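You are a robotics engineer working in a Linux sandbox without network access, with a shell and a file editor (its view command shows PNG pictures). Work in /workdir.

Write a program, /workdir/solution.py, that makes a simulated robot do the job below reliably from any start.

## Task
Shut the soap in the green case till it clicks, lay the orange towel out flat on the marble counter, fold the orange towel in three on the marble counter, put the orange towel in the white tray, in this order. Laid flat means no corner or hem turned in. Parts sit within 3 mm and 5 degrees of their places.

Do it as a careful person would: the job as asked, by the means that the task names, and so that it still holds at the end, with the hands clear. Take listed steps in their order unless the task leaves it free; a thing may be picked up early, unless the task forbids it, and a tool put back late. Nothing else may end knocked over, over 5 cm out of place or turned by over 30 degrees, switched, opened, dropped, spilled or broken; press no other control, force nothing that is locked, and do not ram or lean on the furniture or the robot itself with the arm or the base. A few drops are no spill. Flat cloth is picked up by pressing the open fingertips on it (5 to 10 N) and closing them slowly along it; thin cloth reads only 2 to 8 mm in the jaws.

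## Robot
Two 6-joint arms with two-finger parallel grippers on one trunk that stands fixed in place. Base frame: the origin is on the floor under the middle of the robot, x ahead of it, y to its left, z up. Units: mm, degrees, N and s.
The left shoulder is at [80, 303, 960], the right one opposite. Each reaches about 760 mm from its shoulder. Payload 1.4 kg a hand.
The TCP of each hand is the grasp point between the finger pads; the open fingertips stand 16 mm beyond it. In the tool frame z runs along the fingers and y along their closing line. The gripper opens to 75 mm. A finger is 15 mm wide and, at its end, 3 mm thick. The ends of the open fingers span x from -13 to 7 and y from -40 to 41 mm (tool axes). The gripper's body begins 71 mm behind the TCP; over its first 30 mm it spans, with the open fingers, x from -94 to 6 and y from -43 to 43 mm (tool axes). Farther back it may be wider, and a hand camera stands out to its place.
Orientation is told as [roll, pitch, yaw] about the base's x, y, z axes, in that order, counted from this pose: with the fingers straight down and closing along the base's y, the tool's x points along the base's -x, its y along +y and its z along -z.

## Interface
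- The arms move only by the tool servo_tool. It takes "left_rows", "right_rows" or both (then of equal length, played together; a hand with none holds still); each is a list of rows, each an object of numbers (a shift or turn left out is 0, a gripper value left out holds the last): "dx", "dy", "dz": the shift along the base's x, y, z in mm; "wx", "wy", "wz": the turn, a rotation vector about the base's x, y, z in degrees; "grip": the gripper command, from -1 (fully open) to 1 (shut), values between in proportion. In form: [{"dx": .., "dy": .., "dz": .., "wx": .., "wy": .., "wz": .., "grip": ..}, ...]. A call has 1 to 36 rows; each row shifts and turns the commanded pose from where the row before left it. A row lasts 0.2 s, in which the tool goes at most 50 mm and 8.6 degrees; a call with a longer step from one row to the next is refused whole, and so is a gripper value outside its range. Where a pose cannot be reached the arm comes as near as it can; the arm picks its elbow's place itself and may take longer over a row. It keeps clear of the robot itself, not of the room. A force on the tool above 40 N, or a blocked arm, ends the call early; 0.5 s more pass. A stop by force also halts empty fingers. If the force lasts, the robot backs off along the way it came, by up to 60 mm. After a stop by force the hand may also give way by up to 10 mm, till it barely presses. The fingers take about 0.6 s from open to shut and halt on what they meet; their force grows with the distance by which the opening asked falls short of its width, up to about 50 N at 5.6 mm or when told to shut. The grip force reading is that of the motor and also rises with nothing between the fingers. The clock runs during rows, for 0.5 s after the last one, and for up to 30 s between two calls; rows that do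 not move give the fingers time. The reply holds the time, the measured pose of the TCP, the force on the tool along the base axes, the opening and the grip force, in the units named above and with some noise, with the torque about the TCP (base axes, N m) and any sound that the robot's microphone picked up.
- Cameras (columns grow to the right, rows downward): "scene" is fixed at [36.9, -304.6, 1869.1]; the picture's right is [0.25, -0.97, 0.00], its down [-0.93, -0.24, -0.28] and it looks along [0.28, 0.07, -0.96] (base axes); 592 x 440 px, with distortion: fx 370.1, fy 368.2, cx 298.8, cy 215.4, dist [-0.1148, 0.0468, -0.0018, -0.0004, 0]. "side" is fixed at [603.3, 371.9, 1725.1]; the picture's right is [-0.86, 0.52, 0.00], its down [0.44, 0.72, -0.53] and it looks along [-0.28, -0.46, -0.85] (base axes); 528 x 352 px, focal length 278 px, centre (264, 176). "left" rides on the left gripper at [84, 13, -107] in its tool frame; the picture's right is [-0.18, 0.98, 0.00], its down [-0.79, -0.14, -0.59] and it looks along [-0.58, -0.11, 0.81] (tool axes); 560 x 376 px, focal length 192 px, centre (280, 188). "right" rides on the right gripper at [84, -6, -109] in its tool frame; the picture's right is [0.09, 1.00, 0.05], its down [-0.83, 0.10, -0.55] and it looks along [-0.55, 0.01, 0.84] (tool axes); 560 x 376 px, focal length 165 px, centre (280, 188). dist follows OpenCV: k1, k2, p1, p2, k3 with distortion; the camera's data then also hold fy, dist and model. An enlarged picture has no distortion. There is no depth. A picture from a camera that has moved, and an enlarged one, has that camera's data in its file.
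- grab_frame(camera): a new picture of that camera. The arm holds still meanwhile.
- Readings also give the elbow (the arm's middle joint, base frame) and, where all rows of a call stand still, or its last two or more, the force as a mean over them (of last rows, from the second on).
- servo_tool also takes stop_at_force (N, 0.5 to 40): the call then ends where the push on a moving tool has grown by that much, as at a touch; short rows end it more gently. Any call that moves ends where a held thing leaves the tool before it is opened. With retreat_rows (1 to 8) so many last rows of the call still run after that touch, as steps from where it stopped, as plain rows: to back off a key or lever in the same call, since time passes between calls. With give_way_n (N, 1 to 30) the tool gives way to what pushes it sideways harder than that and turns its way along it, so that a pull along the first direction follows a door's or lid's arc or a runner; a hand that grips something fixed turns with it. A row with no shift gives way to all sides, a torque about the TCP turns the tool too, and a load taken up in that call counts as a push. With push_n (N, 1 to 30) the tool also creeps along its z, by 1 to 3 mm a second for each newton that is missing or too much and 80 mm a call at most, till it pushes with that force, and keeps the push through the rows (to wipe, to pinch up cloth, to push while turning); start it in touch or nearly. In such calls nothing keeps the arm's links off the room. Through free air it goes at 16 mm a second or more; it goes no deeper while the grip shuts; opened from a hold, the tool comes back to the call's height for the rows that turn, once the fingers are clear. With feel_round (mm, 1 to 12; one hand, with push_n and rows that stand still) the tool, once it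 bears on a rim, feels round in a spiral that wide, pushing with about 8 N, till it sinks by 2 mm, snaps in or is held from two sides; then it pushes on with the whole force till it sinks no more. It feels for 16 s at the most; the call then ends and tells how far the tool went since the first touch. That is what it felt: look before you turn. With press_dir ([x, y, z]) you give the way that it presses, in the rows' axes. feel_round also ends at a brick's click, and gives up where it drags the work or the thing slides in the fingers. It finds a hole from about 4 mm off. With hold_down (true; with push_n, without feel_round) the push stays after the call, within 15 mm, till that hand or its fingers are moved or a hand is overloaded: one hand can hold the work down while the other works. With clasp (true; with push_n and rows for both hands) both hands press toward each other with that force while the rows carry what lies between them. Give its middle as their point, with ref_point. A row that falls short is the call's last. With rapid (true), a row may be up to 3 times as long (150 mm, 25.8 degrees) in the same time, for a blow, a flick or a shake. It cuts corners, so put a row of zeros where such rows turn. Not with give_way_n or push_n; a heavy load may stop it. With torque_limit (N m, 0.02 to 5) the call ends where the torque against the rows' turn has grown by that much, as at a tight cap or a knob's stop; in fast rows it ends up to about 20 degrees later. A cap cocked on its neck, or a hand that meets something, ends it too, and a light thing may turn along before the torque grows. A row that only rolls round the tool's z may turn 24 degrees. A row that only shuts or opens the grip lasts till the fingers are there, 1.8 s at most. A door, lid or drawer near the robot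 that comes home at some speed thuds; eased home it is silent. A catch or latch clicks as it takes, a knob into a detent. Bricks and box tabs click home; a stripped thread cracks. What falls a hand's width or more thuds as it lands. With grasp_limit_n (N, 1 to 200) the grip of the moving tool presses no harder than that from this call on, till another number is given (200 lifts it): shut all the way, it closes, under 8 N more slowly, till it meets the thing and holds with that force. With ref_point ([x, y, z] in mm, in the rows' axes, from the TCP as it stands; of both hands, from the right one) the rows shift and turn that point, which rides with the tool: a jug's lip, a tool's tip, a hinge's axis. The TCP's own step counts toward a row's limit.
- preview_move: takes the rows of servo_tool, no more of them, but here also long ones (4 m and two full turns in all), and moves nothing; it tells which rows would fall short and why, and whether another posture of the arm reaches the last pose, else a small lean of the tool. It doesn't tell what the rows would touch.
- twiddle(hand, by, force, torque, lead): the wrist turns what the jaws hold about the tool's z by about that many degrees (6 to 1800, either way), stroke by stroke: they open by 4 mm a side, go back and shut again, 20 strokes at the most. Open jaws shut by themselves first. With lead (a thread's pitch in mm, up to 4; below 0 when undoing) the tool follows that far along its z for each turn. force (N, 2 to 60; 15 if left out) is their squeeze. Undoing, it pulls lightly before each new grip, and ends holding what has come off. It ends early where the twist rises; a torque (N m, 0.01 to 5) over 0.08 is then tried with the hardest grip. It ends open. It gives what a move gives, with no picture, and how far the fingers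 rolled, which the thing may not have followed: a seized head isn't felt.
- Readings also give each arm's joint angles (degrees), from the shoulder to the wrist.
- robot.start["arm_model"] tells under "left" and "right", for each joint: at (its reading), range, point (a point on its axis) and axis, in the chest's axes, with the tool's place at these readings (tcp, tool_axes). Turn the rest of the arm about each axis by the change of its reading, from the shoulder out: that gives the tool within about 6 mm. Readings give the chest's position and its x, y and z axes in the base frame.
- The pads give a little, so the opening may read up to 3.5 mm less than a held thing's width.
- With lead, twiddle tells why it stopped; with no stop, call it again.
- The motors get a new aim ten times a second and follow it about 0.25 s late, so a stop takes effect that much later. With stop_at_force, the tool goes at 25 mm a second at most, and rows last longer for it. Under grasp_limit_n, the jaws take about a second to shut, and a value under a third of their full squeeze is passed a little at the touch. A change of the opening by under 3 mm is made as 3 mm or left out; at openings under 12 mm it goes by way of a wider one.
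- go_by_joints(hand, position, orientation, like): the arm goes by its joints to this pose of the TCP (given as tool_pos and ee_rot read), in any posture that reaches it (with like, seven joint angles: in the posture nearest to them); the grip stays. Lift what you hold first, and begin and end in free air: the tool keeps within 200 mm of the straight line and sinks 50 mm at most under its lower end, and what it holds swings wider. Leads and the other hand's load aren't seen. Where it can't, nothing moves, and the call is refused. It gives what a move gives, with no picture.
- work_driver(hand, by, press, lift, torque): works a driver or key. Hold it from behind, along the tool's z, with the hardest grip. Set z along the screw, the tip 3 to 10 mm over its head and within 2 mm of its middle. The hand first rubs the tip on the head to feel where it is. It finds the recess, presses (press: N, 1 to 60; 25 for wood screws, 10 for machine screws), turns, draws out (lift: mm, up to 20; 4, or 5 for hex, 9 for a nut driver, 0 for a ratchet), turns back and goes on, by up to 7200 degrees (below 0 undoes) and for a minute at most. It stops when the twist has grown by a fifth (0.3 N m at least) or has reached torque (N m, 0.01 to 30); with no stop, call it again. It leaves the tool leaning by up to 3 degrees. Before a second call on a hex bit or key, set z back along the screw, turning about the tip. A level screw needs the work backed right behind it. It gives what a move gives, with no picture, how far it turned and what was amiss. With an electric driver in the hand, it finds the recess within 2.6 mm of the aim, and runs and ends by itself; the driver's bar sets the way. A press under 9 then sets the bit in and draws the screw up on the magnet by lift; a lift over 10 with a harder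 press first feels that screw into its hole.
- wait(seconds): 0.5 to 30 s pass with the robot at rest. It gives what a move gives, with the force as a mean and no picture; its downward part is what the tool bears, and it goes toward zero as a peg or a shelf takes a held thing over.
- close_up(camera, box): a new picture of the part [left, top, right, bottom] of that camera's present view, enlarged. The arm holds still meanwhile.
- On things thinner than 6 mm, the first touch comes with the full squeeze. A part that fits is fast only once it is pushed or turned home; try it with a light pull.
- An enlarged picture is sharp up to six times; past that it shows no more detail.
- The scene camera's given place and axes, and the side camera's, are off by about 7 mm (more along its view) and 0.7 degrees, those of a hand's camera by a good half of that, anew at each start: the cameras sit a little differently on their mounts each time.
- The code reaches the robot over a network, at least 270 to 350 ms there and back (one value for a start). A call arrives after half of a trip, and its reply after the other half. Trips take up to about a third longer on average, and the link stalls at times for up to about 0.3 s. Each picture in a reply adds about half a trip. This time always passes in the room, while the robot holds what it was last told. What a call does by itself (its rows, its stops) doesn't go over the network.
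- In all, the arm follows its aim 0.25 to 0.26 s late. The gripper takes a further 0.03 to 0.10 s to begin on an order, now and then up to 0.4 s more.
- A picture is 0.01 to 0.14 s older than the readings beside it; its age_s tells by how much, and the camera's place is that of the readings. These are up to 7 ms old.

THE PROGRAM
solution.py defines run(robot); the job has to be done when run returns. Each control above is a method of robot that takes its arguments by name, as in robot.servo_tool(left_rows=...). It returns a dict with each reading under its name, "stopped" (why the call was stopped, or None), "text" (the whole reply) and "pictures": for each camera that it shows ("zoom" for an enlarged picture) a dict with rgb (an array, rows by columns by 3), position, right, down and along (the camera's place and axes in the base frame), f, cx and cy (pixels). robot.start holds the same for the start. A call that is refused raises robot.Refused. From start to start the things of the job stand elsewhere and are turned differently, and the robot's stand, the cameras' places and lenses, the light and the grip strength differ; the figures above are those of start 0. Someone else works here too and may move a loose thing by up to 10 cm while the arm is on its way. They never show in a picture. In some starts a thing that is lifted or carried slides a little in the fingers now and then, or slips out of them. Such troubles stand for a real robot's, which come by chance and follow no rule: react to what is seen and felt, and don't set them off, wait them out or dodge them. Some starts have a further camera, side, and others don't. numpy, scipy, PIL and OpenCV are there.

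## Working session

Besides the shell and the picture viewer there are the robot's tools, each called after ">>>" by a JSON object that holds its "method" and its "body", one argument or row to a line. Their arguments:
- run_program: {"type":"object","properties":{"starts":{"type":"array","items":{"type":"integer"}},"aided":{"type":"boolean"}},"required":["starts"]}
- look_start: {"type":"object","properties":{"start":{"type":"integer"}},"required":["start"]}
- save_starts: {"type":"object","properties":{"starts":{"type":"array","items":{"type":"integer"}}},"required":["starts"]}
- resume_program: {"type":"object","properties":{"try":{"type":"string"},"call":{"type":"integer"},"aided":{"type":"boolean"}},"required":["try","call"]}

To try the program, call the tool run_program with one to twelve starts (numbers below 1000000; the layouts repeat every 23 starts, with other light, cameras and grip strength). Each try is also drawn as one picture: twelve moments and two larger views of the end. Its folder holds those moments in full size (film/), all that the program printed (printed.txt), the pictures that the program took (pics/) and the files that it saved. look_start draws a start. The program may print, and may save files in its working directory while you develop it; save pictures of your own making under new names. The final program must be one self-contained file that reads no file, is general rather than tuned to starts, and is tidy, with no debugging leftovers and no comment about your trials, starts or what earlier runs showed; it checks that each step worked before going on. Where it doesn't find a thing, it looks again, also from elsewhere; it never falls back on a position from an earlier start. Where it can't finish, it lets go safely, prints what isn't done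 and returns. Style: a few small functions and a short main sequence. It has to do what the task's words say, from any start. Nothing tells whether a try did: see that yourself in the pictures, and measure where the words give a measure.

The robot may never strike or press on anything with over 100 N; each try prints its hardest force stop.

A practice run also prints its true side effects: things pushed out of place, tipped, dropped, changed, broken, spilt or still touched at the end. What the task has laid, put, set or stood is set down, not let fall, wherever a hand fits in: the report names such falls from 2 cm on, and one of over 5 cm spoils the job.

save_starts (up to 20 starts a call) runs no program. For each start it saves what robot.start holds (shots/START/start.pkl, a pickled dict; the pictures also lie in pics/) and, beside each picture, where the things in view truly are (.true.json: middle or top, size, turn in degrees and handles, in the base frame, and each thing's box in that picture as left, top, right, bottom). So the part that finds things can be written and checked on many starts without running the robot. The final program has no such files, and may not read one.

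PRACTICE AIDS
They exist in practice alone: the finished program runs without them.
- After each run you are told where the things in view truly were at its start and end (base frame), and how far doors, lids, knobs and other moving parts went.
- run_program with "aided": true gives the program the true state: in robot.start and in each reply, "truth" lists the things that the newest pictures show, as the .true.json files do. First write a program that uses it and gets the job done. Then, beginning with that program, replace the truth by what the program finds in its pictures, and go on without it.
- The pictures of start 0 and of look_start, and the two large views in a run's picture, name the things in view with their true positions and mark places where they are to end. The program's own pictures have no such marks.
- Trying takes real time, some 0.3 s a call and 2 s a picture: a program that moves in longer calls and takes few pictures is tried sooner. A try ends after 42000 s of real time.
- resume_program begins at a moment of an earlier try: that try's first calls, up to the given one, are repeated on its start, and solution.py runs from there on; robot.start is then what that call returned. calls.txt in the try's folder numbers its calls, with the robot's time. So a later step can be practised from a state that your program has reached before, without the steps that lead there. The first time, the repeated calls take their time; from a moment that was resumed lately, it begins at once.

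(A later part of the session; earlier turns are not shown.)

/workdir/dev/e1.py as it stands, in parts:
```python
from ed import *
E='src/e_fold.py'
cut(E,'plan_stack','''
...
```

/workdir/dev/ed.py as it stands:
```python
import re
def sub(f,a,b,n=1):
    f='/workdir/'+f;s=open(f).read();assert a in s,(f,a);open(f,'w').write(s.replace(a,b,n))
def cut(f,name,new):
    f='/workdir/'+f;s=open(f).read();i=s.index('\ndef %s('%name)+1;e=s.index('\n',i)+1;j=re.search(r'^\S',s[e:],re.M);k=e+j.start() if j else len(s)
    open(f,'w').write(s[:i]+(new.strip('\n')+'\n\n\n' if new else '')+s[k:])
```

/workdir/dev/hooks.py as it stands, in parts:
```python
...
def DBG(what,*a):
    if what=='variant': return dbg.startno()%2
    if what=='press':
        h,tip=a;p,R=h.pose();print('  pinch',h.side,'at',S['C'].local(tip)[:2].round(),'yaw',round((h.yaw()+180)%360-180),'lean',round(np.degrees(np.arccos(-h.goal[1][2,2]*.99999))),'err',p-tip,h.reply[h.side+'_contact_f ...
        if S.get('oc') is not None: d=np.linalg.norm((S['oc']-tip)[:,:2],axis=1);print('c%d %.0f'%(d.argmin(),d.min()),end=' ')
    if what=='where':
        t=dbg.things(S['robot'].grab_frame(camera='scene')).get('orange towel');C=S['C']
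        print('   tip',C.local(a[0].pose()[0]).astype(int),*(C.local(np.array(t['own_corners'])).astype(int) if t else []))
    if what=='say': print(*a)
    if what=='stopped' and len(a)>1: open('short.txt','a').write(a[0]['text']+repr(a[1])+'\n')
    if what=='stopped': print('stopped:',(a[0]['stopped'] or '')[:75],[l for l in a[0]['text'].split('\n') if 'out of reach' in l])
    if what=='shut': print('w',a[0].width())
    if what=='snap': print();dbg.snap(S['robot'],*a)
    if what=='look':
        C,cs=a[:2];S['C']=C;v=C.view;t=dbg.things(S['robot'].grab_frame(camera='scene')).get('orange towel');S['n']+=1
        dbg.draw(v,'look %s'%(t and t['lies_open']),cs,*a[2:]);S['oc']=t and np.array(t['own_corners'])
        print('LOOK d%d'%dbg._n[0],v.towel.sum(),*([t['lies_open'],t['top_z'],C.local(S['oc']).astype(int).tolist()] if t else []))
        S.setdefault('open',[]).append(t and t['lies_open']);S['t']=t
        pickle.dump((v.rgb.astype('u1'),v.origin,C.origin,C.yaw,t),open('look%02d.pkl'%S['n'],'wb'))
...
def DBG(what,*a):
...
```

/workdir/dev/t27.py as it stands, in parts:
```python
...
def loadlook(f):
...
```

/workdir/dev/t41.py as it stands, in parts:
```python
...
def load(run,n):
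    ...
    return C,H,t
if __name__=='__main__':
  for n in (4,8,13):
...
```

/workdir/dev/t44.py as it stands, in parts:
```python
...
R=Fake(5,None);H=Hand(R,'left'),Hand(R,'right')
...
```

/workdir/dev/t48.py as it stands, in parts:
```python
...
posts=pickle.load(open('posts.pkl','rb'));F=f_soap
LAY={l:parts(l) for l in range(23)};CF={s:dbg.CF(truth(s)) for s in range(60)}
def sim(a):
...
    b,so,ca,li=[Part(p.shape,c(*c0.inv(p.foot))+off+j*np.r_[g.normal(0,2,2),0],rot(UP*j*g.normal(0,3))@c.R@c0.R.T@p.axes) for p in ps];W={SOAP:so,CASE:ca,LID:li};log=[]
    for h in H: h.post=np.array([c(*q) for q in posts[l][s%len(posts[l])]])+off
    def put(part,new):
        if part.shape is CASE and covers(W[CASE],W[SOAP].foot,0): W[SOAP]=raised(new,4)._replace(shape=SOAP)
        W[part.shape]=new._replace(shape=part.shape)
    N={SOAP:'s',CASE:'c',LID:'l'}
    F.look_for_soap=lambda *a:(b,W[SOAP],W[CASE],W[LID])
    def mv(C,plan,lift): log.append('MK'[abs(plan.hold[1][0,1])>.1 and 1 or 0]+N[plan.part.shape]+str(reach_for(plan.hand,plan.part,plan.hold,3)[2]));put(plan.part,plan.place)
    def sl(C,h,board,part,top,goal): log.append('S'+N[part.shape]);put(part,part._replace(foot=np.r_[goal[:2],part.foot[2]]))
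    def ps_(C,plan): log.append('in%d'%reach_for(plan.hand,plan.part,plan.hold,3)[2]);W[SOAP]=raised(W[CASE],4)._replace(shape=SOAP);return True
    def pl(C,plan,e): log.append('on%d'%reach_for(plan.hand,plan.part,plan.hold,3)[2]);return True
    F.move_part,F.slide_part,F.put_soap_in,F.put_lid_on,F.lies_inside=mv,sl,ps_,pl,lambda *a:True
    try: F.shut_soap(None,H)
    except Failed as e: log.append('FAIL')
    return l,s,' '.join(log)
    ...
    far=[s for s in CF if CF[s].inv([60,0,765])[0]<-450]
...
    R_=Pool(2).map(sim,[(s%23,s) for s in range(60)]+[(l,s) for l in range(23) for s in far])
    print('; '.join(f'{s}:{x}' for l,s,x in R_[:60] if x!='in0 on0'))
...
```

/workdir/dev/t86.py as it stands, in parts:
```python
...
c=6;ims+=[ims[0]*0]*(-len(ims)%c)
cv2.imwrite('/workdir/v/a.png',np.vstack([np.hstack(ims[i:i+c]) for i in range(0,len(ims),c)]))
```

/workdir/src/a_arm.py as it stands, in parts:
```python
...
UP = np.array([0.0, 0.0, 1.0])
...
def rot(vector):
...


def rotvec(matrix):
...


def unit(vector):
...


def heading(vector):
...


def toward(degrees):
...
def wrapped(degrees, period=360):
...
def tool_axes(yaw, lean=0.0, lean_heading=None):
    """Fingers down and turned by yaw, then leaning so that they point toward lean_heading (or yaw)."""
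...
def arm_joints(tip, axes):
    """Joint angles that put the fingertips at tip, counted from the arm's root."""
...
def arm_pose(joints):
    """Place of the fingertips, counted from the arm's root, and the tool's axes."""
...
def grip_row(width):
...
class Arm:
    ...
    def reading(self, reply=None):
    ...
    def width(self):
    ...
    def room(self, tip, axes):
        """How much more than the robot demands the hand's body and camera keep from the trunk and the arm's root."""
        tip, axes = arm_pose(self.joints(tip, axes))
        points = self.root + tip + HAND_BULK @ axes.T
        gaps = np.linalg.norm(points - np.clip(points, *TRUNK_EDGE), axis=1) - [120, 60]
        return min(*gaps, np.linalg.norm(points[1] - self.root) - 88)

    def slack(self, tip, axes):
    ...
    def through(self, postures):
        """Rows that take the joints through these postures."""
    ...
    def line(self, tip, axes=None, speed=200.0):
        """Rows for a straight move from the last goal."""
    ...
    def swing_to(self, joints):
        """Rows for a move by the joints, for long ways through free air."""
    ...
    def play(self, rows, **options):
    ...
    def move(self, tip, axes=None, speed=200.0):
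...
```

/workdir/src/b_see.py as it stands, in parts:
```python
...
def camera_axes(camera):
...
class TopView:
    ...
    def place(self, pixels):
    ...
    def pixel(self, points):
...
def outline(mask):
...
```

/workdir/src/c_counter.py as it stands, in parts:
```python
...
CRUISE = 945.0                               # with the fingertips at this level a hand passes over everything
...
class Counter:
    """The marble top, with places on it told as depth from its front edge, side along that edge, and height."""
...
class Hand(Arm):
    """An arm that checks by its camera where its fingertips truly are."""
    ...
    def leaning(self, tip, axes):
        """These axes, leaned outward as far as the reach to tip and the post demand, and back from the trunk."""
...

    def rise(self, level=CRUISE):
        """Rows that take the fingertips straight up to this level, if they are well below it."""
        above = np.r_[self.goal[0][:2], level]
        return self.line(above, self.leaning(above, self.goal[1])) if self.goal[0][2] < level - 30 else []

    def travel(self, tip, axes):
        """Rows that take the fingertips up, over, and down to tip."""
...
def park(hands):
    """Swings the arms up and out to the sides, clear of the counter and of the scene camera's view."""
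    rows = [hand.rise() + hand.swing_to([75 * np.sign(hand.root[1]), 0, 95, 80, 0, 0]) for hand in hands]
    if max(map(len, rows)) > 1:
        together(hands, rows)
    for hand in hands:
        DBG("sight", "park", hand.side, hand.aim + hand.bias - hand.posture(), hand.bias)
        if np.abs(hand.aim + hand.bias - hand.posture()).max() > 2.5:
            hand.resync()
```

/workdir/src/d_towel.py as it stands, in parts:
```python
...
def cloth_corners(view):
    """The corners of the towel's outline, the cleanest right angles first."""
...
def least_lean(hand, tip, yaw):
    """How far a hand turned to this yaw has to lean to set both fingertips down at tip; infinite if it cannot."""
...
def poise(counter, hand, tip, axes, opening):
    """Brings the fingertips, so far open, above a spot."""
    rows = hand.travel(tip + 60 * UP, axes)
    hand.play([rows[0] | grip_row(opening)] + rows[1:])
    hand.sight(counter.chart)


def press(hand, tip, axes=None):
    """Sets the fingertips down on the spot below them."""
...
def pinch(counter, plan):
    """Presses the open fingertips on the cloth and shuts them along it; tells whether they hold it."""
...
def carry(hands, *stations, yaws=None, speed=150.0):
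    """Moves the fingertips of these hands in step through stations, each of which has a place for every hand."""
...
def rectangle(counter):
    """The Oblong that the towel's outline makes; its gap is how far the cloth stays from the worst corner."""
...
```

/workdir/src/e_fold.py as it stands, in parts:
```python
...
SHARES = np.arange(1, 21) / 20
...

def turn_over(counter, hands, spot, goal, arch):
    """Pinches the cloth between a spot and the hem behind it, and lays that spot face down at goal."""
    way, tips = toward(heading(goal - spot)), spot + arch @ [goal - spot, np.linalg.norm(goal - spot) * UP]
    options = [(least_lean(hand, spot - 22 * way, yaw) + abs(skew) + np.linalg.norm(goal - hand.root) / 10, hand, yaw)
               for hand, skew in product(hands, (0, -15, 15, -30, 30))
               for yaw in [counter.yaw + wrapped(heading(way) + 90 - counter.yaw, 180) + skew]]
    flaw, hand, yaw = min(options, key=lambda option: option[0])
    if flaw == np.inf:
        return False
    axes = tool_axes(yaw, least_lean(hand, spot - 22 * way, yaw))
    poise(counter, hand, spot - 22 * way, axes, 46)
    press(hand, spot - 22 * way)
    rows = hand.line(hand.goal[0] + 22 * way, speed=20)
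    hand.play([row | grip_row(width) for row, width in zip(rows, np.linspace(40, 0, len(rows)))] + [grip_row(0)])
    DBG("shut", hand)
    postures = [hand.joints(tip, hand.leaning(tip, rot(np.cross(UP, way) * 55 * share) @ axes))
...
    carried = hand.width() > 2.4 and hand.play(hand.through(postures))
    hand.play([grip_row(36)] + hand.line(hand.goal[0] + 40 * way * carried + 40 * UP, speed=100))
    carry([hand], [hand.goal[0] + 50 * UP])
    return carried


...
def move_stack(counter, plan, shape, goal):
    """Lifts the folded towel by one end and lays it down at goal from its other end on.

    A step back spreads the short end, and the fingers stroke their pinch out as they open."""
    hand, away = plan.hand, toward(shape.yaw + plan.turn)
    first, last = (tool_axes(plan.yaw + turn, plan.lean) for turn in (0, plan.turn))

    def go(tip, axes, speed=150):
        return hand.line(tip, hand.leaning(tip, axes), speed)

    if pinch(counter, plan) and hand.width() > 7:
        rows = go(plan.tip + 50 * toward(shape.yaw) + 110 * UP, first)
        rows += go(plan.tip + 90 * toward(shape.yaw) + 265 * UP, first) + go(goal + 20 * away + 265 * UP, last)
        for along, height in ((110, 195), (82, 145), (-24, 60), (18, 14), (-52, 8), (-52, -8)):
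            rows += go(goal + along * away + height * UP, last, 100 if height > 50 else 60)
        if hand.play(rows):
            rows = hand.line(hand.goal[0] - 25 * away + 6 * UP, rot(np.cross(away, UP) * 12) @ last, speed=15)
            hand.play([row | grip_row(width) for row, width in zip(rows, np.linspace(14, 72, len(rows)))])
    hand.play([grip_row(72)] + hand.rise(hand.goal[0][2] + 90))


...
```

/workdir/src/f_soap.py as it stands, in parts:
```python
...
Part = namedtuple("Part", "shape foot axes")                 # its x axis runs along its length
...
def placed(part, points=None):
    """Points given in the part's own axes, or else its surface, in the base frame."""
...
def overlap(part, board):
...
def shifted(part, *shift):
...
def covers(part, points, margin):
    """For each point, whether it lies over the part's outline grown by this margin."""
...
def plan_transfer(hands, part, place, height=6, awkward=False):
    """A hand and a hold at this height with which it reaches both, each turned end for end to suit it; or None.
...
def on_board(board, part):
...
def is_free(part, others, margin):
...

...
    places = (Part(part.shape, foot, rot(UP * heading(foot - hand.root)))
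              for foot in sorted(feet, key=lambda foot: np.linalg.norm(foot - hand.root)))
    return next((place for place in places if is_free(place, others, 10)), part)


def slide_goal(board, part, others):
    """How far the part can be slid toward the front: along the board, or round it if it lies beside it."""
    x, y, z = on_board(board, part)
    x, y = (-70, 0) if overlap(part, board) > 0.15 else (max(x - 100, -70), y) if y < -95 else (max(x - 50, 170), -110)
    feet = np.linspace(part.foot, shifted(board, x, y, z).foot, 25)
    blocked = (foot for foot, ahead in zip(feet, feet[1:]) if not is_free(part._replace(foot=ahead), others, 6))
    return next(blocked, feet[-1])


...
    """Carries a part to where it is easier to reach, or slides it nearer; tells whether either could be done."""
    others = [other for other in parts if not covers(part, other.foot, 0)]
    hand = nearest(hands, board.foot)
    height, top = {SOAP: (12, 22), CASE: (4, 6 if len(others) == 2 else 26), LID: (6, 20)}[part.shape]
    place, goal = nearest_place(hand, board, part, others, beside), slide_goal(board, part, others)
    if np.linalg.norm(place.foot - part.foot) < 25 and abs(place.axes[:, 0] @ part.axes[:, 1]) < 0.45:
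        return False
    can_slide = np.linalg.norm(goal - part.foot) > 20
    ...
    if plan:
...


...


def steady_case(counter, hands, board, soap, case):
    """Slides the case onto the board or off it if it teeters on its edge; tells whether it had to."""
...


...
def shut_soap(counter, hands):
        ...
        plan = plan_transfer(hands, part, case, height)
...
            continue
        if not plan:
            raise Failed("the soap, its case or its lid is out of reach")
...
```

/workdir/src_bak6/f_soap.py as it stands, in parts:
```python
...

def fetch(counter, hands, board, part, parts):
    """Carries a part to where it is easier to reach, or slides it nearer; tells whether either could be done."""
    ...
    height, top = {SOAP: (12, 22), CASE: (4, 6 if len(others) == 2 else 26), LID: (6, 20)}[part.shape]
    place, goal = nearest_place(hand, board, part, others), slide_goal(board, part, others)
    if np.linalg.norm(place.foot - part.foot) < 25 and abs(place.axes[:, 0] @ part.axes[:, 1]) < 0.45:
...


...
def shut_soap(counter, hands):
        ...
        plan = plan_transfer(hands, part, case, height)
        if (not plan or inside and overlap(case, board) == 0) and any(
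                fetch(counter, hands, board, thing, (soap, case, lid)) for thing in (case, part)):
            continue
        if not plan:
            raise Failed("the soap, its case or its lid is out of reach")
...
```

```bash
cd /workdir/dev && cat > /tmp/e.py <<'E'
from ed import *
cut('src/f_soap.py','nearest_place','''
def nearest_place(hand, board, part, others, beside=False):
    """The free place on the board, or beside it, that is nearest to the arm, with the part turned toward that."""
    lanes = [(-110, -4)] if beside else [(-16, 2), (0, 2), (16, 2)]
    feet = placed(board, np.array([(x, *lane) for x in range(-76, 77, 8) for lane in lanes]))
    places = (Part(part.shape, foot, rot(UP * heading(foot - hand.root)))
              for foot in sorted(feet, key=lambda foot: np.linalg.norm(foot - hand.root)))
    return next((place for place in places if is_free(place, others, 10)), part)
''')
sub('src/f_soap.py','def fetch(counter, hands, board, part, parts):','def fetch(counter, hands, board, part, parts, beside=False):')
sub('src/f_soap.py','nearest_place(hand, board, part, others), slide_goal','nearest_place(hand, board, part, others, beside), slide_goal')
sub('src/f_soap.py','''def steady_case(''','''def bring_in_reach(counter, hands, board, part, parts):
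    """Fetches the case, or clears the board for it, or fetches the part; tells whether any of this could be done."""
    soap, case, lid = parts
    moves = [(part, False), (part, True)] if plan_transfer(hands, case, case) else [(soap, True), (lid, True)]
    moves = [(case, False)] + [move for move in moves if not covers(case, move[0].foot, 0)]
    return any(fetch(counter, hands, board, thing, parts, beside) for thing, beside in moves)


def steady_case(''')
sub('src/f_soap.py','''        if (not plan or inside and overlap(case, board) == 0) and any(
                fetch(counter, hands, board, thing, (soap, case, lid)) for thing in (case, part)):
            continue
''','''        wanting = not plan or inside and overlap(case, board) == 0
        if wanting and bring_in_reach(counter, hands, board, part, (soap, case, lid)):
            continue
''')
sub('dev/t48.py','def pl(C,plan):','def pl(C,plan,e):')
sub('dev/t48.py','''    l,s=a;c0,*ps=LAY[l];c=CF[s]
    b,so,ca,li=[Part(p.shape,c(*c0.inv(p.foot)),c.R@c0.R.T@p.axes) for p in ps]''','''    l,s=a;c0,*ps=LAY[l];c=CF[s];g=np.random.default_rng(l*100+s);j=l!=s%23;off=j*np.r_[g.uniform(0,40),g.uniform(-60,60),0]
    b,so,ca,li=[Part(p.shape,c(*c0.inv(p.foot))+off+j*np.r_[g.normal(0,2,2),0],rot(UP*j*g.normal(0,3))@c.R@c0.R.T@p.axes) for p in ps]''')
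sub('dev/t48.py','h.post=np.array([c(*q) for q in posts[l][s%len(posts[l])]])','h.post=np.array([c(*q) for q in posts[l][s%len(posts[l])]])+off')
sub('dev/t48.py','Pool(4)','Pool(2)')
sub('dev/t48.py',"    R_=","    print([(s,(CF[s].inv([60,0,765])+[97,0,0])[:2].round().tolist()) for s in far])\n    R_=")
E
PYTHONPATH=. python /tmp/e.py; time OMP_NUM_THREADS=1 python t48.py
```

```text
[(6, [-382.0, -198.0]), (12, [-358.0, -137.0]), (15, [-428.0, -77.0]), (22, [-362.0, -320.0]), (25, [-372.0, -245.0]), (26, [-434.0, -177.0]), (27, [-378.0, -21.0]), (29, [-381.0, -48.0]), (38, [-378.0, -27.0]), (40, [-483.0, -141.0]), (41, [-383.0, -300.0]), (45, [-412.0, -120.0]), (47, [-360.0, -110.0]), (48, [-423.0, -195.0]), (52, [-382.0, -198.0]), (58, [-408.0, -186.0])]
1:in0 Mc0 Sl on0; 3:in0 on3; 4:in0 on6; 6:Sc in0 on3; 9:Sc in0 on0; 11:Sc in0 on0; 12:in0 on6; 15:Sc Sc Sc Mc6 in0 Mc0 Sl on6; 18:in0 Mc0 Sl Sl on0; 19:Sc in0 Mc0 on0; 22:in0 Mc0 Sl on0; 25:in0 Mc0 Sl on0; 26:in0 Mc6 Sl on0; 27:Mc6 in0 Mc0 Sl Kl0 on0; 29:Sc in0 Mc0 Sl on3; 32:Sc in0 on0; 34:Sc in0 on0; 38:Sc in0 Mc3 Sl on0; 40:Mc9 in0 Mc0 Sl on3; 41:in0 Mc0 Sl on0; 42:Sc in0 Mc0 on3; 45:Sc Mc6 in0 Sl Kl6 on3; 48:in0 Mc0 Sl on6; 52:Sc in0 on3; 55:Sc in0 on0; 57:Sc in0 on0; 58:in0 Mc0 Sl on0
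368 [(2, 15, 'Sc Mc6 in0 Mc3 Sl FAIL'), (2, 40, 'Sc Ks0 Sc Kc9 in3 Sl FAIL'), (4, 15, 'Sc Kc3 in0 Mc0 Sl FAIL'), (4, 26, 'Sc Kc0 in0 Mc0 Sl FAIL'), (4, 40, 'Sc Ms0 Sc Kc9 in6 Sl FAIL'), (6, 15, 'Sc Kc9 in0 Sl FAIL'), (8, 40, 'Sc Mc9 in0 Sl FAIL'), (10, 40, 'Sc Mc6 in0 Sl Mc0 FAIL'), (10, 45, 'Sc Kc0 in3 Sl FAIL'), (16, 40, 'Kc12 Sc Ks0 Mc6 in3 Sl FAIL'), (18, 40, 'Mc6 in0 Mc0 Sl FAIL'), (20, 40, 'in0 Mc3 Sl FAIL'), (22, 40, 'Sc Kc9 in0 Sl FAIL')]
Counter({'in0': 355, 'Sl': 308, 'Mc0': 246, 'on0': 197, 'Sc': 133, 'on3': 89, 'on6': 69, 'Mc6': 38, 'Mc3': 35, 'Kl3': 19, 'Ml9': 13, 'FAIL': 13, 'Ml12': 11, 'Kl9': 9, 'Kl6': 9, 'in3': 9, 'Mc9': 8, 'Kl12': 7, 'Kc3': 6, 'Kc6': 6, 'Kc0': 5, 'Kc9': 5, 'in6': 4, 'Ms0': 4, 'Ks0': 2, 'Ms3': 1, 'Kl0': 1, 'Ms9': 1, 'Kc12': 1})
real	2m4.762s
user	3m56.673s
sys	0m0.107s
```

```bash
cd /workdir/dev && cat > /tmp/e.py <<'E'
from ed import *
cut('src/f_soap.py','slide_goal','''
def slide_goal(board, part, others, beside):
    """How far the part can be slid toward the front: along the board or off its side, or round it if it lies off it."""
    x, y, z = on_board(board, part)
    if overlap(part, board) > 0.15:
        x, y = (x - 20, -110) if beside else (-70, 0)
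    else:
        x, y = (max(x - 100, -70), y) if y < -95 else (max(x - 50, 170), -110)
    feet = np.linspace(part.foot, shifted(board, x, y, z).foot, 25)
    blocked = (foot for foot, ahead in zip(feet, feet[1:]) if not is_free(part._replace(foot=ahead), others, 6))
    return next(blocked, feet[-1])
''')
sub('src/f_soap.py','slide_goal(board, part, others)\n','slide_goal(board, part, others, beside)\n')
E
PYTHONPATH=. python /tmp/e.py; OMP_NUM_THREADS=1 python t48.py | tail -2 | head -1
cat > /workdir/solution.py <<'E'
import sys,re,pickle; sys.path[:0]=['/workdir/dev','/workdir/src']
from g_main import *
def run(robot):
    H=Hand(robot,'left'),Hand(robot,'right');g=np.random.default_rng(1);out=[]
    for h,o in(H,H[::-1]):
        park(H);h.play(h.swing_to([0,10,115,55,0,0]));c=robot.start['pictures'][h.side];t,a=h.reading(robot.start);seat=(c['position']-h.root-t)@a,a.T@camera_axes(c)
        for i in range(60):
            ax=rot([0,g.uniform(-5,25),0])@rot([g.uniform(-60,60),0,0])@tool_axes(g.uniform(-40,40));y=h.root[1]+g.uniform(-60,60)+137*ax[1,2]-97*ax[1,0];z=g.uniform(775,1000)
            P=np.array([360.,y,z]);st=np.r_[P-h.sent[0]-TIP*(ax-h.sent[1])[:,2],rotvec(ax@h.sent[1].T)]
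            r=robot.preview_move(**{h.side+'_rows':[dict(zip(("dx","dy","dz","wx","wy","wz"),map(float,st)))]+[{'dx':-8.}]*32})
            m=re.search(r'row (\d+): ([^;]*); short by ([\d.]+)',r['text'])
            if i==0: open('t.txt','a').write(r['text'])
            if m and int(m[1])>1: out.append((h.root,P-[8*(int(m[1])-1)-float(m[3]),0,0],ax,seat,m[2]))
    pickle.dump(out,open('body.pkl','wb'));print(len(out))
E
```

```text
368 [(2, 15, 'Sc Mc6 in0 Mc3 Sl FAIL'), (2, 40, 'Sc Ss Sc Kc9 in6 Sl FAIL'), (4, 40, 'Sc Ss Sc Kc9 in0 Sl Sl Sl FAIL'), (10, 40, 'Sc Mc6 in0 Sl Mc0 FAIL'), (10, 45, 'Sc Kc0 in3 Sl FAIL')]
```

>>> {"method": "run_program", "body": {
  "starts": [133,135],
  "aided": true
}}

```text
start 133: the program ran to its end; ended at 58 s after 124 calls; force stops 0; side effects: none; picture: runs/086_start133/film.png
truly, at the start (base frame, mm): green soap case middle [463.0, 175.0, 777.0], turned 84.0 degrees; small soap cake middle [323.0, 134.0, 778.0], turned 155.0 degrees; soap case lid middle [567.0, 140.0, 777.0], turned -12.0 degrees; orange towel middle [381.0, -416.0, 781.0], its own corners [[360.0, -322.0, 764.0], [461.0, -431.0, 764.0], [534.0, -467.0, 769.0], [254.0, -457.0, 766.0]], 33% lying open; marble counter top [449.0, 179.0, 762.0], turned -93.0 degrees; white tray top [487.0, 341.0, 765.0], turned -7.0 degrees; white tray middle [487.0, 341.0, 774.0], turned -7.0 degrees; tablet middle [546.0, -186.0, 768.0], turned -8.0 degrees; tablet middle [539.0, -231.0, 768.0], turned -8.0 degrees; tablet counting tray middle [565.0, -189.0, 766.0], turned -98.0 degrees; tablet middle [592.0, -147.0, 768.0], turned -8.0 degrees; tablet middle [585.0, -192.0, 768.0], turned -8.0 degrees; tablet middle [579.0, -236.0,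 768.0], turned -8.0 degrees; soap board middle [449.0, 156.0, 764.0], turned -14.0 degrees; medicine cup middle [567.0, -358.0, 782.0], turned -3.0 degrees; tablet crusher middle [638.0, 33.0, 794.0], turned -13.0 degrees
truly, at the end (base frame, mm): green soap case middle [463.0, 175.0, 777.0], turned 84.0 degrees; small soap cake middle [323.0, 134.0, 778.0], turned 155.0 degrees; soap case lid middle [567.0, 140.0, 777.0], turned -12.0 degrees; orange towel middle [381.0, -416.0, 781.0], its own corners [[360.0, -322.0, 764.0], [461.0, -431.0, 764.0], [534.0, -467.0, 769.0], [254.0, -457.0, 766.0]], 33% lying open; marble counter top [449.0, 179.0, 762.0], turned -93.0 degrees; white tray top [487.0, 341.0, 765.0], turned -7.0 degrees; tablet middle [539.0, -231.0, 768.0], turned -8.0 degrees; medicine cup middle [567.0, -358.0, 782.0], turned -3.0 degrees; tablet middle [546.0, -186.0, 768.0], turned -8.0 degrees; tablet middle [579.0, -236.0, 768.0], turned -8.0 degrees; tablet counting tray middle [565.0, -189.0, 766.0], turned -98.0 degrees; tablet middle [585.0, -192.0, 768.0], turned -8.0 degrees; grey face flannel middle [397.0, -604.0, 767.0], its own corners [[498.0, -648.0, 764.0], [497.0, -647.0, 770.0], [299.0, -646.0, 770.0], [298.0, -649.0, 764.0]], 55% lying open; tablet middle [592.0, -147.0, 768.0], turned -8.0 degrees; medicine cup middle [637.0, -362.0, 782.0], turned -3.0 degrees; water thermometer middle [557.0, -536.0, 768.0], turned -93.0 degrees
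truly, parts that move: top tablet drawer slides from 0 (shut) to 380 (open) mm: 30.7 at the start, 30.7 to 30.7 on the way, 30.7 at the end; crusher lever turns from 0 (shut) to 80 (open) degrees: 80 at the start, 80 to 80 on the way, 80 at the end
0

start 135: the program ran to its end; ended at 58 s after 124 calls; force stops 0; side effects: none; picture: runs/086_start135/film.png
truly, at the start (base frame, mm): green soap case middle [362.0, 72.0, 779.0], turned 21.0 degrees; small soap cake middle [303.0, 35.0, 781.0], turned -153.0 degrees; soap case lid middle [483.0, 55.0, 780.0], turned 153.0 degrees; orange towel middle [337.0, -479.0, 782.0], its own corners [[319.0, -380.0, 767.0], [414.0, -496.0, 767.0], [489.0, -530.0, 767.0], [190.0, -522.0, 770.0]], 38% lying open; marble counter top [394.0, 114.0, 764.0], turned -94.0 degrees; white tray top [432.0, 292.0, 768.0], turned -4.0 degrees; white tray middle [432.0, 292.0, 777.0], turned -4.0 degrees; tablet counting tray middle [509.0, -253.0, 769.0], turned -93.0 degrees; medicine cup middle [489.0, -375.0, 785.0], turned -8.0 degrees; blue face flannel middle [596.0, 489.0, 770.0], its own corners [[560.0, 403.0, 767.0], [560.0, 405.0, 773.0], [560.0, 572.0, 773.0], [556.0, 572.0, 767.0]], 56% lying open; soap board middle [382.0, 72.0, 767.0], turned 6.0 degrees; crusher lever middle [595.0, 22.0, 908.0], turned to 80.0 degrees (shut 0.0, open 80.0); tablet crusher middle [589.0, -51.0, 797.0], turned -4.0 degrees; sunday lid middle [654.0, -173.0, 788.0], turned to -0.0 degrees (shut 0.0, open 115.0); monday lid middle [659.0, -201.0, 788.0], turned to -0.0 degrees (shut 0.0, open 115.0); tuesday lid middle [664.0, -229.0, 788.0], turned to -0.0 degrees (shut 0.0, open 115.0)
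truly, at the end (base frame, mm): green soap case middle [362.0, 72.0, 779.0], turned 21.0 degrees; small soap cake middle [303.0, 35.0, 781.0], turned -153.0 degrees; soap case lid middle [483.0, 55.0, 780.0], turned 153.0 degrees; orange towel middle [337.0, -479.0, 782.0], its own corners [[319.0, -380.0, 767.0], [414.0, -496.0, 767.0], [489.0, -530.0, 767.0], [190.0, -522.0, 770.0]], 38% lying open; marble counter top [394.0, 114.0, 764.0], turned -94.0 degrees; white tray top [432.0, 292.0, 768.0], turned -4.0 degrees; medicine cup middle [489.0, -375.0, 785.0], turned -8.0 degrees; tablet counting tray middle [509.0, -253.0, 769.0], turned -93.0 degrees; medicine cup middle [625.0, -453.0, 785.0], turned 0.0 degrees; top hearing drawer middle [347.0, -98.0, 582.0], slid to 62.4 (shut 0.0, open 380.0); tuesday lid middle [664.0, -229.0, 788.0], turned to -0.0 degrees (shut 0.0, open 115.0); wednesday lid middle [669.0, -256.0, 788.0], turned to -0.0 degrees (shut 0.0, open 115.0); monday lid middle [659.0, -201.0, 788.0], turned to -0.0 degrees (shut 0.0, open 115.0); thursday lid middle [673.0, -284.0, 788.0], turned to -0.0 degrees (shut 0.0, open 115.0); sunday lid middle [654.0, -173.0, 788.0], turned to -0.0 degrees (shut 0.0, open 115.0); week organiser middle [670.0, -256.0, 775.0], turned -80.0 degrees
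truly, parts that move: crusher lever turns from 0 (shut) to 80 (open) degrees: 80 at the start, 80 to 80 on the way, 80 at the end; sunday lid turns from 0 (shut) to 115 (open) degrees: -0 at the start, -0 to -0 on the way, -0 at the end; monday lid turns from 0 (shut) to 115 (open) degrees: -0 at the start, -0 to -0 on the way, -0 at the end; tuesday lid turns from 0 (shut) to 115 (open) degrees: -0 at the start, -0 to -0 on the way, -0 at the end; top tablet drawer slides from 0 (shut) to 380 (open) mm: 42.7 at the start, 42.7 to 42.7 on the way, 42.7 at the end; top hearing drawer slides from 0 (shut) to 380 (open) mm: 62.4 at the start, 62.4 to 62.4 on the way, 62.4 at the end; wednesday lid turns from 0 (shut) to 115 (open) degrees: -0 at the start, -0 to -0 on the way, -0 at the end; thursday lid turns from 0 (shut) to 115 (open) degrees: -0 at the start, -0 to -0 on the way, -0 at the end
0
```

```bash
cd /workdir; cut -c1-420 runs/086_start133/t.txt | head -6
```

```text
left hand would fall short: row 1, 2, 3, 4, 5, 6, 7, 8, 9, 10, 11, 12, 13, 14, 15, 16, 17, 18, 19, 20, 21, 22, 23, 24, 25, 26, 27, 28, 29, 30, 31, 32, 33 (row 1: joint 4 at its end (1 is at the shoulder); short by 879.0 mm and 55.0 degrees; no clear posture reaches the last pose from here)right hand would fall short: row 1, 2, 3, 4, 5, 6, 7, 8, 9, 10, 11, 12, 13, 14, 15, 16, 17, 18, 19, 20, 21, 22, 23, 24, 25, 26, 27
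```

```bash
cd /workdir; sed -i 's/np.r_\[P-h.sent\[0\]/np.r_[P-h.root-h.sent[0]/; s/range(60)/range(90)/' solution.py
```

```text
(no output)
```

>>> {"method": "run_program", "body": {
  "starts": [133],
  "aided": true
}}

```text
start 133: the program ran to its end; ended at 78 s after 184 calls; force stops 0; side effects: none; picture: runs/087_start133/film.png
truly, at the start (base frame, mm): green soap case middle [463.0, 175.0, 777.0], turned 84.0 degrees; small soap cake middle [323.0, 134.0, 778.0], turned 155.0 degrees; soap case lid middle [567.0, 140.0, 777.0], turned -12.0 degrees; orange towel middle [381.0, -416.0, 781.0], its own corners [[360.0, -322.0, 764.0], [461.0, -431.0, 764.0], [534.0, -467.0, 769.0], [254.0, -457.0, 766.0]], 33% lying open; marble counter top [449.0, 179.0, 762.0], turned -93.0 degrees; white tray top [487.0, 341.0, 765.0], turned -7.0 degrees; white tray middle [487.0, 341.0, 774.0], turned -7.0 degrees; tablet middle [546.0, -186.0, 768.0], turned -8.0 degrees; tablet middle [539.0, -231.0, 768.0], turned -8.0 degrees; tablet counting tray middle [565.0, -189.0, 766.0], turned -98.0 degrees; tablet middle [592.0, -147.0, 768.0], turned -8.0 degrees; tablet middle [585.0, -192.0, 768.0], turned -8.0 degrees; tablet middle [579.0, -236.0, 768.0], turned -8.0 degrees; soap board middle [449.0, 156.0, 764.0], turned -14.0 degrees; medicine cup middle [567.0, -358.0, 782.0], turned -3.0 degrees; tablet crusher middle [638.0, 33.0, 794.0], turned -13.0 degrees
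truly, at the end (base frame, mm): green soap case middle [463.0, 175.0, 777.0], turned 84.0 degrees; small soap cake middle [323.0, 134.0, 778.0], turned 155.0 degrees; soap case lid middle [567.0, 140.0, 777.0], turned -12.0 degrees; orange towel middle [381.0, -416.0, 781.0], its own corners [[360.0, -322.0, 764.0], [461.0, -431.0, 764.0], [534.0, -467.0, 769.0], [254.0, -457.0, 766.0]], 33% lying open; marble counter top [449.0, 179.0, 762.0], turned -93.0 degrees; white tray top [487.0, 341.0, 765.0], turned -7.0 degrees; tablet middle [539.0, -231.0, 768.0], turned -8.0 degrees; medicine cup middle [567.0, -358.0, 782.0], turned -3.0 degrees; tablet middle [546.0, -186.0, 768.0], turned -8.0 degrees; tablet middle [579.0, -236.0, 768.0], turned -8.0 degrees; tablet counting tray middle [565.0, -189.0, 766.0], turned -98.0 degrees; tablet middle [585.0, -192.0, 768.0], turned -8.0 degrees; grey face flannel middle [397.0, -604.0, 767.0], its own corners [[498.0, -648.0, 764.0], [497.0, -647.0, 770.0], [299.0, -646.0, 770.0], [298.0, -649.0, 764.0]], 55% lying open; tablet middle [592.0, -147.0, 768.0], turned -8.0 degrees; medicine cup middle [637.0, -362.0, 782.0], turned -3.0 degrees; water thermometer middle [557.0, -536.0, 768.0], turned -93.0 degrees
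truly, parts that move: top tablet drawer slides from 0 (shut) to 380 (open) mm: 30.7 at the start, 30.7 to 30.7 on the way, 30.7 at the end; crusher lever turns from 0 (shut) to 80 (open) degrees: 80 at the start, 80 to 80 on the way, 80 at the end
154
```

```bash
cd /workdir/dev; cat > t95.py <<'E'
from t94 import *
import collections
D=pickle.load(open('../runs/087_start133/body.pkl','rb'));print(collections.Counter(d[4][:30] for d in D))
r=R();r.start=pickle.load(open('/workdir/shots/5/start.pkl','rb'));H=Hand(r,'left'),Hand(r,'right')
for h in H:
    E=[d for d in D if 'body' in d[4] and d[0][1]==h.root[1]];print(h.side,E[0][3][0],E[0][3][1][:,2].round(2).tolist())
    print(sorted((int((d[1]+d[2]@HAND_BULK[1])[2]),int(h.room(d[1],d[2]))) for d in E))
E
python t95.py | sed 's/), (/ /g; s/, /:/g'
```

```text
Counter({"the arm would meet the robot's": 144:'joint 4 at its end (1 is at th': 10})
left [  88.     3.2 -125. ] [-0.62:-0.03:0.78]
[(841:-8 879:-12 886:-5 896:-17 908:-14 909:-19 909:-11 914:-24 917:-7 919:-28 928:-30 930:-24 932:-23 935:-17 946:-6 948:-22 948:-1 949:-16 951:-9 951:-4 952:-15 955:-12 956:-11 956:-6 958:-24 962:-20 963:-9 966:-14 969:-9 971:-25 972:-17 972:-3 973:-9 983:-1 984:-7 985:-3 985:-1 987:-6 988:-4 989:-2 991:2 991:2 993:-1 997:3 1001:-7 1007:-2 1007:4 1011:-8 1011:0 1014:6 1016:5 1018:8 1020:0 1021:-4 1024:7 1027:4 1030:13 1034:16 1036:6 1037:23 1041:9 1044:13 1044:15 1046:25 1048:11 1049:21 1061:19 1062:26 1063:37 1066:31 1075:35 1085:48 1089:50 1100:54 1118:67 1129:61)]
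right [  84.3   -3.7 -121. ] [-0.65:0.12:0.75]
[(832:-14 847:-9 852:-4 893:-20 916:-23 917:-5 925:-28 933:-12 938:-30 939:-18 941:3 943:-20 944:-10 945:-18 947:-7 950:-24 951:-18 962:-15 964:-16 964:-2 968:-23 971:-15 971:-14 976:4 978:-10 983:-9 984:-1 986:-4 993:0 994:-3 996:-7 997:5 998:-13 998:-12 998:2 998:4 998:6 999:-18 1009:-6 1012:17 1017:6 1017:7 1017:8 1018:0 1018:9 1021:10 1023:6 1024:9 1031:-8 1033:6 1036:8 1037:13 1038:3 1039:10 1042:-9 1044:13 1046:16 1047:20 1048:23 1054:17 1057:16 1059:15 1069:24 1069:25 1090:15 1091:45 1092:55 1093:46)]
```

```bash
cd /workdir/dev; cat > t96.py <<'E'
from t94 import *
D=[d for d in pickle.load(open('../runs/087_start133/body.pkl','rb')) if 'body' in d[4]]
root=np.array([60,-300,960.])
for p,e in(([276.7,-146.2,809],[53.3,-1.6,-7.6]),([270.4,-129.9,810.1],[53,-.5,-9.2]),([272.5,-140.1,807.8],[52.7,-.6,-8.6]),([212.3,-266.5,856.8],[44.2,21.3,-16.1])):
    ax=Rotation.from_euler('xyz',e,degrees=True).as_matrix()@DOWN;D.append((root,p+16*ax[:,2],ax))
def terms(d,c):
    root,tip,ax=d[:3];q=arm_joints(tip-root,ax);cam=tip+ax@c;w=toward(q[0]);u=w*np.sin(np.radians(q[1]))+UP*np.cos(np.radians(q[1]));v=cam-root-20*w
    b=tip+ax@HAND_BULK[0]
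    return np.linalg.norm(v-np.clip(v@u,0,264)*u),np.linalg.norm(cam-np.clip(cam,*TRUNK_EDGE)),np.linalg.norm(b-np.clip(b,*TRUNK_EDGE)),np.linalg.norm(cam-root),cam[2],abs(cam[1]),cam[0],q[2]
T=np.array([terms(d,HAND_BULK[1]) for d in D]);print(T[-4:].round())
hi=T[:,4]>1000;print(np.percentile(T[hi,0],[0,10,50,90,100]));print(np.percentile(T[(T[:,4]>930)&~hi,0],[0,10,50,90,100]))
print(T[:-4][T[:-4,4]<920].round())
E
python t96.py
```

```text
[[124.  70. 184. 139. 888. 242. 164. 148.]
 [127.  69. 177. 141. 892. 222. 156. 151.]
 [124.  69. 180. 139. 890. 233. 159. 150.]
 [ 55. 151. 133.  88. 984. 343. 133. 136.]]
[41.3 47.9 54.4 65.7 81.2]
[41.4 47.6 58.6 75.7 87.4]
[[ 47.  88. 102.  60. 919. 296. 104. 151.]
 [ 63.  77. 100.  77. 910. 308. 117. 143.]
 [ 66.  76. 105.  78. 908. 335. 107. 144.]
 [ 52.  84. 122.  64. 914. 279.  99. 157.]
 [101.  47. 121. 112. 879. 242. 110. 147.]
 [ 63.  77. 109.  77. 910. 326. 112. 145.]
 [ 74.  65. 102.  82. 896. 327. 105. 153.]
 [ 65.  85. 128.  80. 917. 264. 118. 144.]
 [ 88.  55. 122.  98. 886. 345. 107. 159.]
 [153.  52. 179. 166. 841. 330. 172. 144.]
 [148.  56. 170. 162. 852. 257. 173. 135.]
 [ 83.  61. 100.  94. 893. 261. 114. 143.]
 [158.  51. 160. 171. 848. 369. 170. 140.]
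 [155.  45. 152. 167. 832. 314. 166. 151.]
 [ 53.  85. 105.  64. 916. 307. 106. 151.]
 [ 68.  85. 115.  83. 917. 303. 131. 151.]]
```

```bash
cd /workdir/dev && cat > /tmp/e.py <<'E'
from ed import *
sub('src/a_arm.py','''keep from the trunk and the arm's root."""
        tip, axes = arm_pose(self.joints(tip, axes))
''','''keep from the trunk and the upper arm."""
        joints = self.joints(tip, axes)
        tip, axes = arm_pose(joints)
''')
sub('src/a_arm.py','''[120, 60]
        return min(*gaps, np.linalg.norm(points[1] - self.root) - 88)
''','''[120, 75]
        camera = (points[1] - self.root - 20 * toward(joints[0])) @ rot(UP * joints[0]) @ rot([0, joints[1], 0])
        return min(*gaps, np.linalg.norm(camera - max(camera[2], 0) * UP) - 72)
''')
sub('src/c_counter.py','''clear of the counter and of the scene camera's view."""
''','''clear of the counter and of the scene camera's view."""
    for hand in hands:
        if hand.room(*hand.goal) < -3:
            hand.move(hand.goal[0] + [35, 0, 15])
''')
cut('src/e_fold.py','turn_over','''
def plan_turn(counter, hands, start, goal, way):
    """The hand that can best turn the cloth over this way from start to goal, and its axes at start; or None."""
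    options = []
    for hand, skew in product(hands, (0, -15, 15, -30, 30)):
        yaw = counter.yaw + wrapped(heading(way) + 90 - counter.yaw, 180) + skew
        lean = least_lean(hand, start, yaw)
        if lean < np.inf:
            axes = tool_axes(yaw, lean)
            last = rot(np.cross(UP, way) * 55) @ axes
            cramp = max(15 - min(hand.room(goal + step * (way + UP), last) for step in (0, 40)), 0)
            options.append((lean + abs(skew) + cramp + np.linalg.norm(goal - hand.root) / 10, (hand, axes)))
    return min(options, key=lambda option: option[0], default=(0, None))[1]


def turn_over(counter, hands, spot, goal, arch):
    """Pinches the cloth between a spot and the hem behind it, and lays that spot face down at goal."""
    way, tips = toward(heading(goal - spot)), spot + arch @ [goal - spot, np.linalg.norm(goal - spot) * UP]
    plan = plan_turn(counter, hands, spot - 22 * way, goal, way)
    if not plan:
        return False
    hand, axes = plan
    poise(counter, hand, spot - 22 * way, axes, 46)
    press(hand, spot - 22 * way, axes)
    rows = hand.line(hand.goal[0] + 22 * way, speed=20)
    hand.play([row | grip_row(width) for row, width in zip(rows, np.linspace(40, 0, len(rows)))] + [grip_row(0)])
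    DBG("shut", hand)
    if hand.width() > 2.4:
        hand.play(hand.through([hand.joints(tip, hand.leaning(tip, rot(np.cross(UP, way) * 55 * share) @ axes))
                                for tip, share in zip(tips, SHARES)]))
    carried = np.linalg.norm(hand.goal[0] - goal) < 30
    hand.play([grip_row(36)] + hand.reach(hand.goal[0] + 40 * way * carried + 40 * UP, speed=100))
    carry([hand], [hand.goal[0] + 50 * UP])
    return carried
''')
sub('src/c_counter.py','''    def rise(self, level=CRUISE):
        """Rows that take the fingertips straight up to this level, if they are well below it."""
        above = np.r_[self.goal[0][:2], level]
        return self.line(above, self.leaning(above, self.goal[1])) if self.goal[0][2] < level - 30 else []
''','''    def reach(self, tip, axes=None, speed=200.0):
        """Rows for a straight move in which the tool leans as it must."""
        return self.line(tip, self.leaning(tip, self.goal[1] if axes is None else axes), speed)

    def rise(self, level=CRUISE):
        """Rows that take the fingertips straight up to this level, if they are well below it."""
        return self.reach(np.r_[self.goal[0][:2], level]) if self.goal[0][2] < level - 30 else []
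''')
sub('src/e_fold.py','''
    def go(tip, axes, speed=150):
        return hand.line(tip, hand.leaning(tip, axes), speed)

    if pinch(counter, plan) and hand.width() > 7:
        rows = go(plan.tip + 50 * toward(shape.yaw) + 110 * UP, first)
        rows += go(plan.tip + 90 * toward(shape.yaw) + 265 * UP, first) + go(goal + 20 * away + 265 * UP, last)
''','''    if pinch(counter, plan) and hand.width() > 7:
        rows = hand.reach(plan.tip + 50 * toward(shape.yaw) + 110 * UP, first, 150)
        rows += hand.reach(plan.tip + 90 * toward(shape.yaw) + 265 * UP, first, 150)
        rows += hand.reach(goal + 20 * away + 265 * UP, last, 150)
''')
sub('src/e_fold.py','rows += go(goal + along','rows += hand.reach(goal + along')
sub('src/d_towel.py','''    rows = hand.travel(tip + 60 * UP, axes)
''','''    rows = hand.travel(tip + 60 * UP, axes)
''')
sub('src/e_fold.py','poise(counter, hand, spot - 22 * way, axes, 46)','poise(counter, hand, spot - 22 * way, hand.leaning(spot - 22 * way + 60 * UP, axes), 46)')
E
PYTHONPATH=. python /tmp/e.py; cat > t97.py <<'E'
from t41 import *
def blunt(v,s):
    L=(v.place(outline(v.towel))-s.middle)@rot(UP*s.yaw);out=[]
    for a,b in product((1,-1),(1,-1)):
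        P=(L*[a,b,1])[:,:2];tip=P[P.sum(1).argmax()];d=tip-P;lines=[]
        for k in(0,1):
            m=(d[:,k]>25)&(d[:,k]<85)&(np.abs(d[:,1-k])<d[:,k]);lines.append(np.polyfit(d[m,k],d[m,1-k],1))
        x=np.linalg.solve([[-lines[0][0],1],[1,-lines[1][0]]],[lines[0][1],lines[1][1]])
        w=lambda p:s.middle+rot(UP*s.yaw)@np.r_[p*[a,b],0]
        out.append((-x.sum()/2**.5,((s.deep+s.wide)/2-tip.sum())/2**.5,w(tip),np.degrees(np.arctan(-lines[0][0])+np.arctan(-lines[1][0]))))
    return out
if __name__=='__main__':
  rows=[]
  for f in sorted(glob.glob('/workdir/runs/0[2-9]*/look*.pkl')):
    t=pickle.load(open(f,'rb'))[4]
    if not t or t['lies_open']<.9: continue
    C,t=loadlook(f);v=C.view;v.cloth=v.points[v.towel];s=rectangle(C)
    if s.gap>22: continue
    oc=np.array(t['own_corners']);B=blunt(v,s);cs=cloth_corners(v)
    D=np.array([oc[np.linalg.norm((oc-b[2])[:,:2],axis=1).argmin()]-b[2] for b in B]);inn=np.array([unit(s.middle-b[2]) for b in B])
    for i,b in enumerate(B):
        c=[c for c in cs if np.linalg.norm(c.place-b[2])<20];px=v.pixel(b[2]).astype(int)
        rows.append((f,b[0],b[1],b[3],c[0].angle if c else 140,np.linalg.norm((D[i]-np.median(D,0))[:2])*np.sign((D[i]-np.median(D,0))@inn[i]),D[i][2]-np.median(D[:,2]),cv2.getRectSubPix(v.rgb.astype('u1'),(90,90),tuple(map(float,v.pixel(b[2]+15*inn[i]))))))
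  pickle.dump(rows,open('/tmp/c.pkl','wb'));A=np.array([r[1:7] for r in rows]);print(len(A))
  for n,k,bins in(('blunt',0,[-9,1,2,3,4,5,6,8,10,40]),('gap',1,[-30,0,4,6,8,10,12,15,30]),('angle',3,[60,90,95,100,104,108,112,120,180])):
    print(n,*['<%g:%d/%d'%(b,((A[:,k]>=a)&(A[:,k]<b)&(A[:,4]>12)).sum(),((A[:,k]>=a)&(A[:,k]<b)).sum()) for a,b in zip(bins,bins[1:])])
  sel=sorted([r for r in rows if r[2]<12 and (r[1]>3.5 or r[5]>12)],key=lambda r:r[1]);sel=sel[::len(sel)//48+1];ims=[]
  for r in sel: im=cv2.resize(r[7],None,fx=1.2,fy=1.2);cv2.putText(im,'%.0f %.0f a%.0f'%(r[1],r[5],r[4]),(2,12),0,.42,(0,0,255),1);ims.append(im)
  ims+=[ims[0]*0]*(-len(ims)%12);cv2.imwrite('/workdir/v/a.png',np.vstack([np.hstack(ims[i:i+12]) for i in range(0,len(ims),12)])[...,::-1])
E
python t97.py
```

```text
368
blunt <1:4/217 <2:0/61 <3:0/33 <4:1/17 <5:2/19 <6:0/3 <8:0/2 <10:4/7 <40:3/3
gap <0:1/72 <4:0/156 <6:0/79 <8:0/23 <10:2/14 <12:2/6 <15:1/4 <30:9/14
angle <90:0/130 <95:0/150 <100:3/55 <104:1/10 <108:3/10 <112:2/5 <120:1/2 <180:4/4
```

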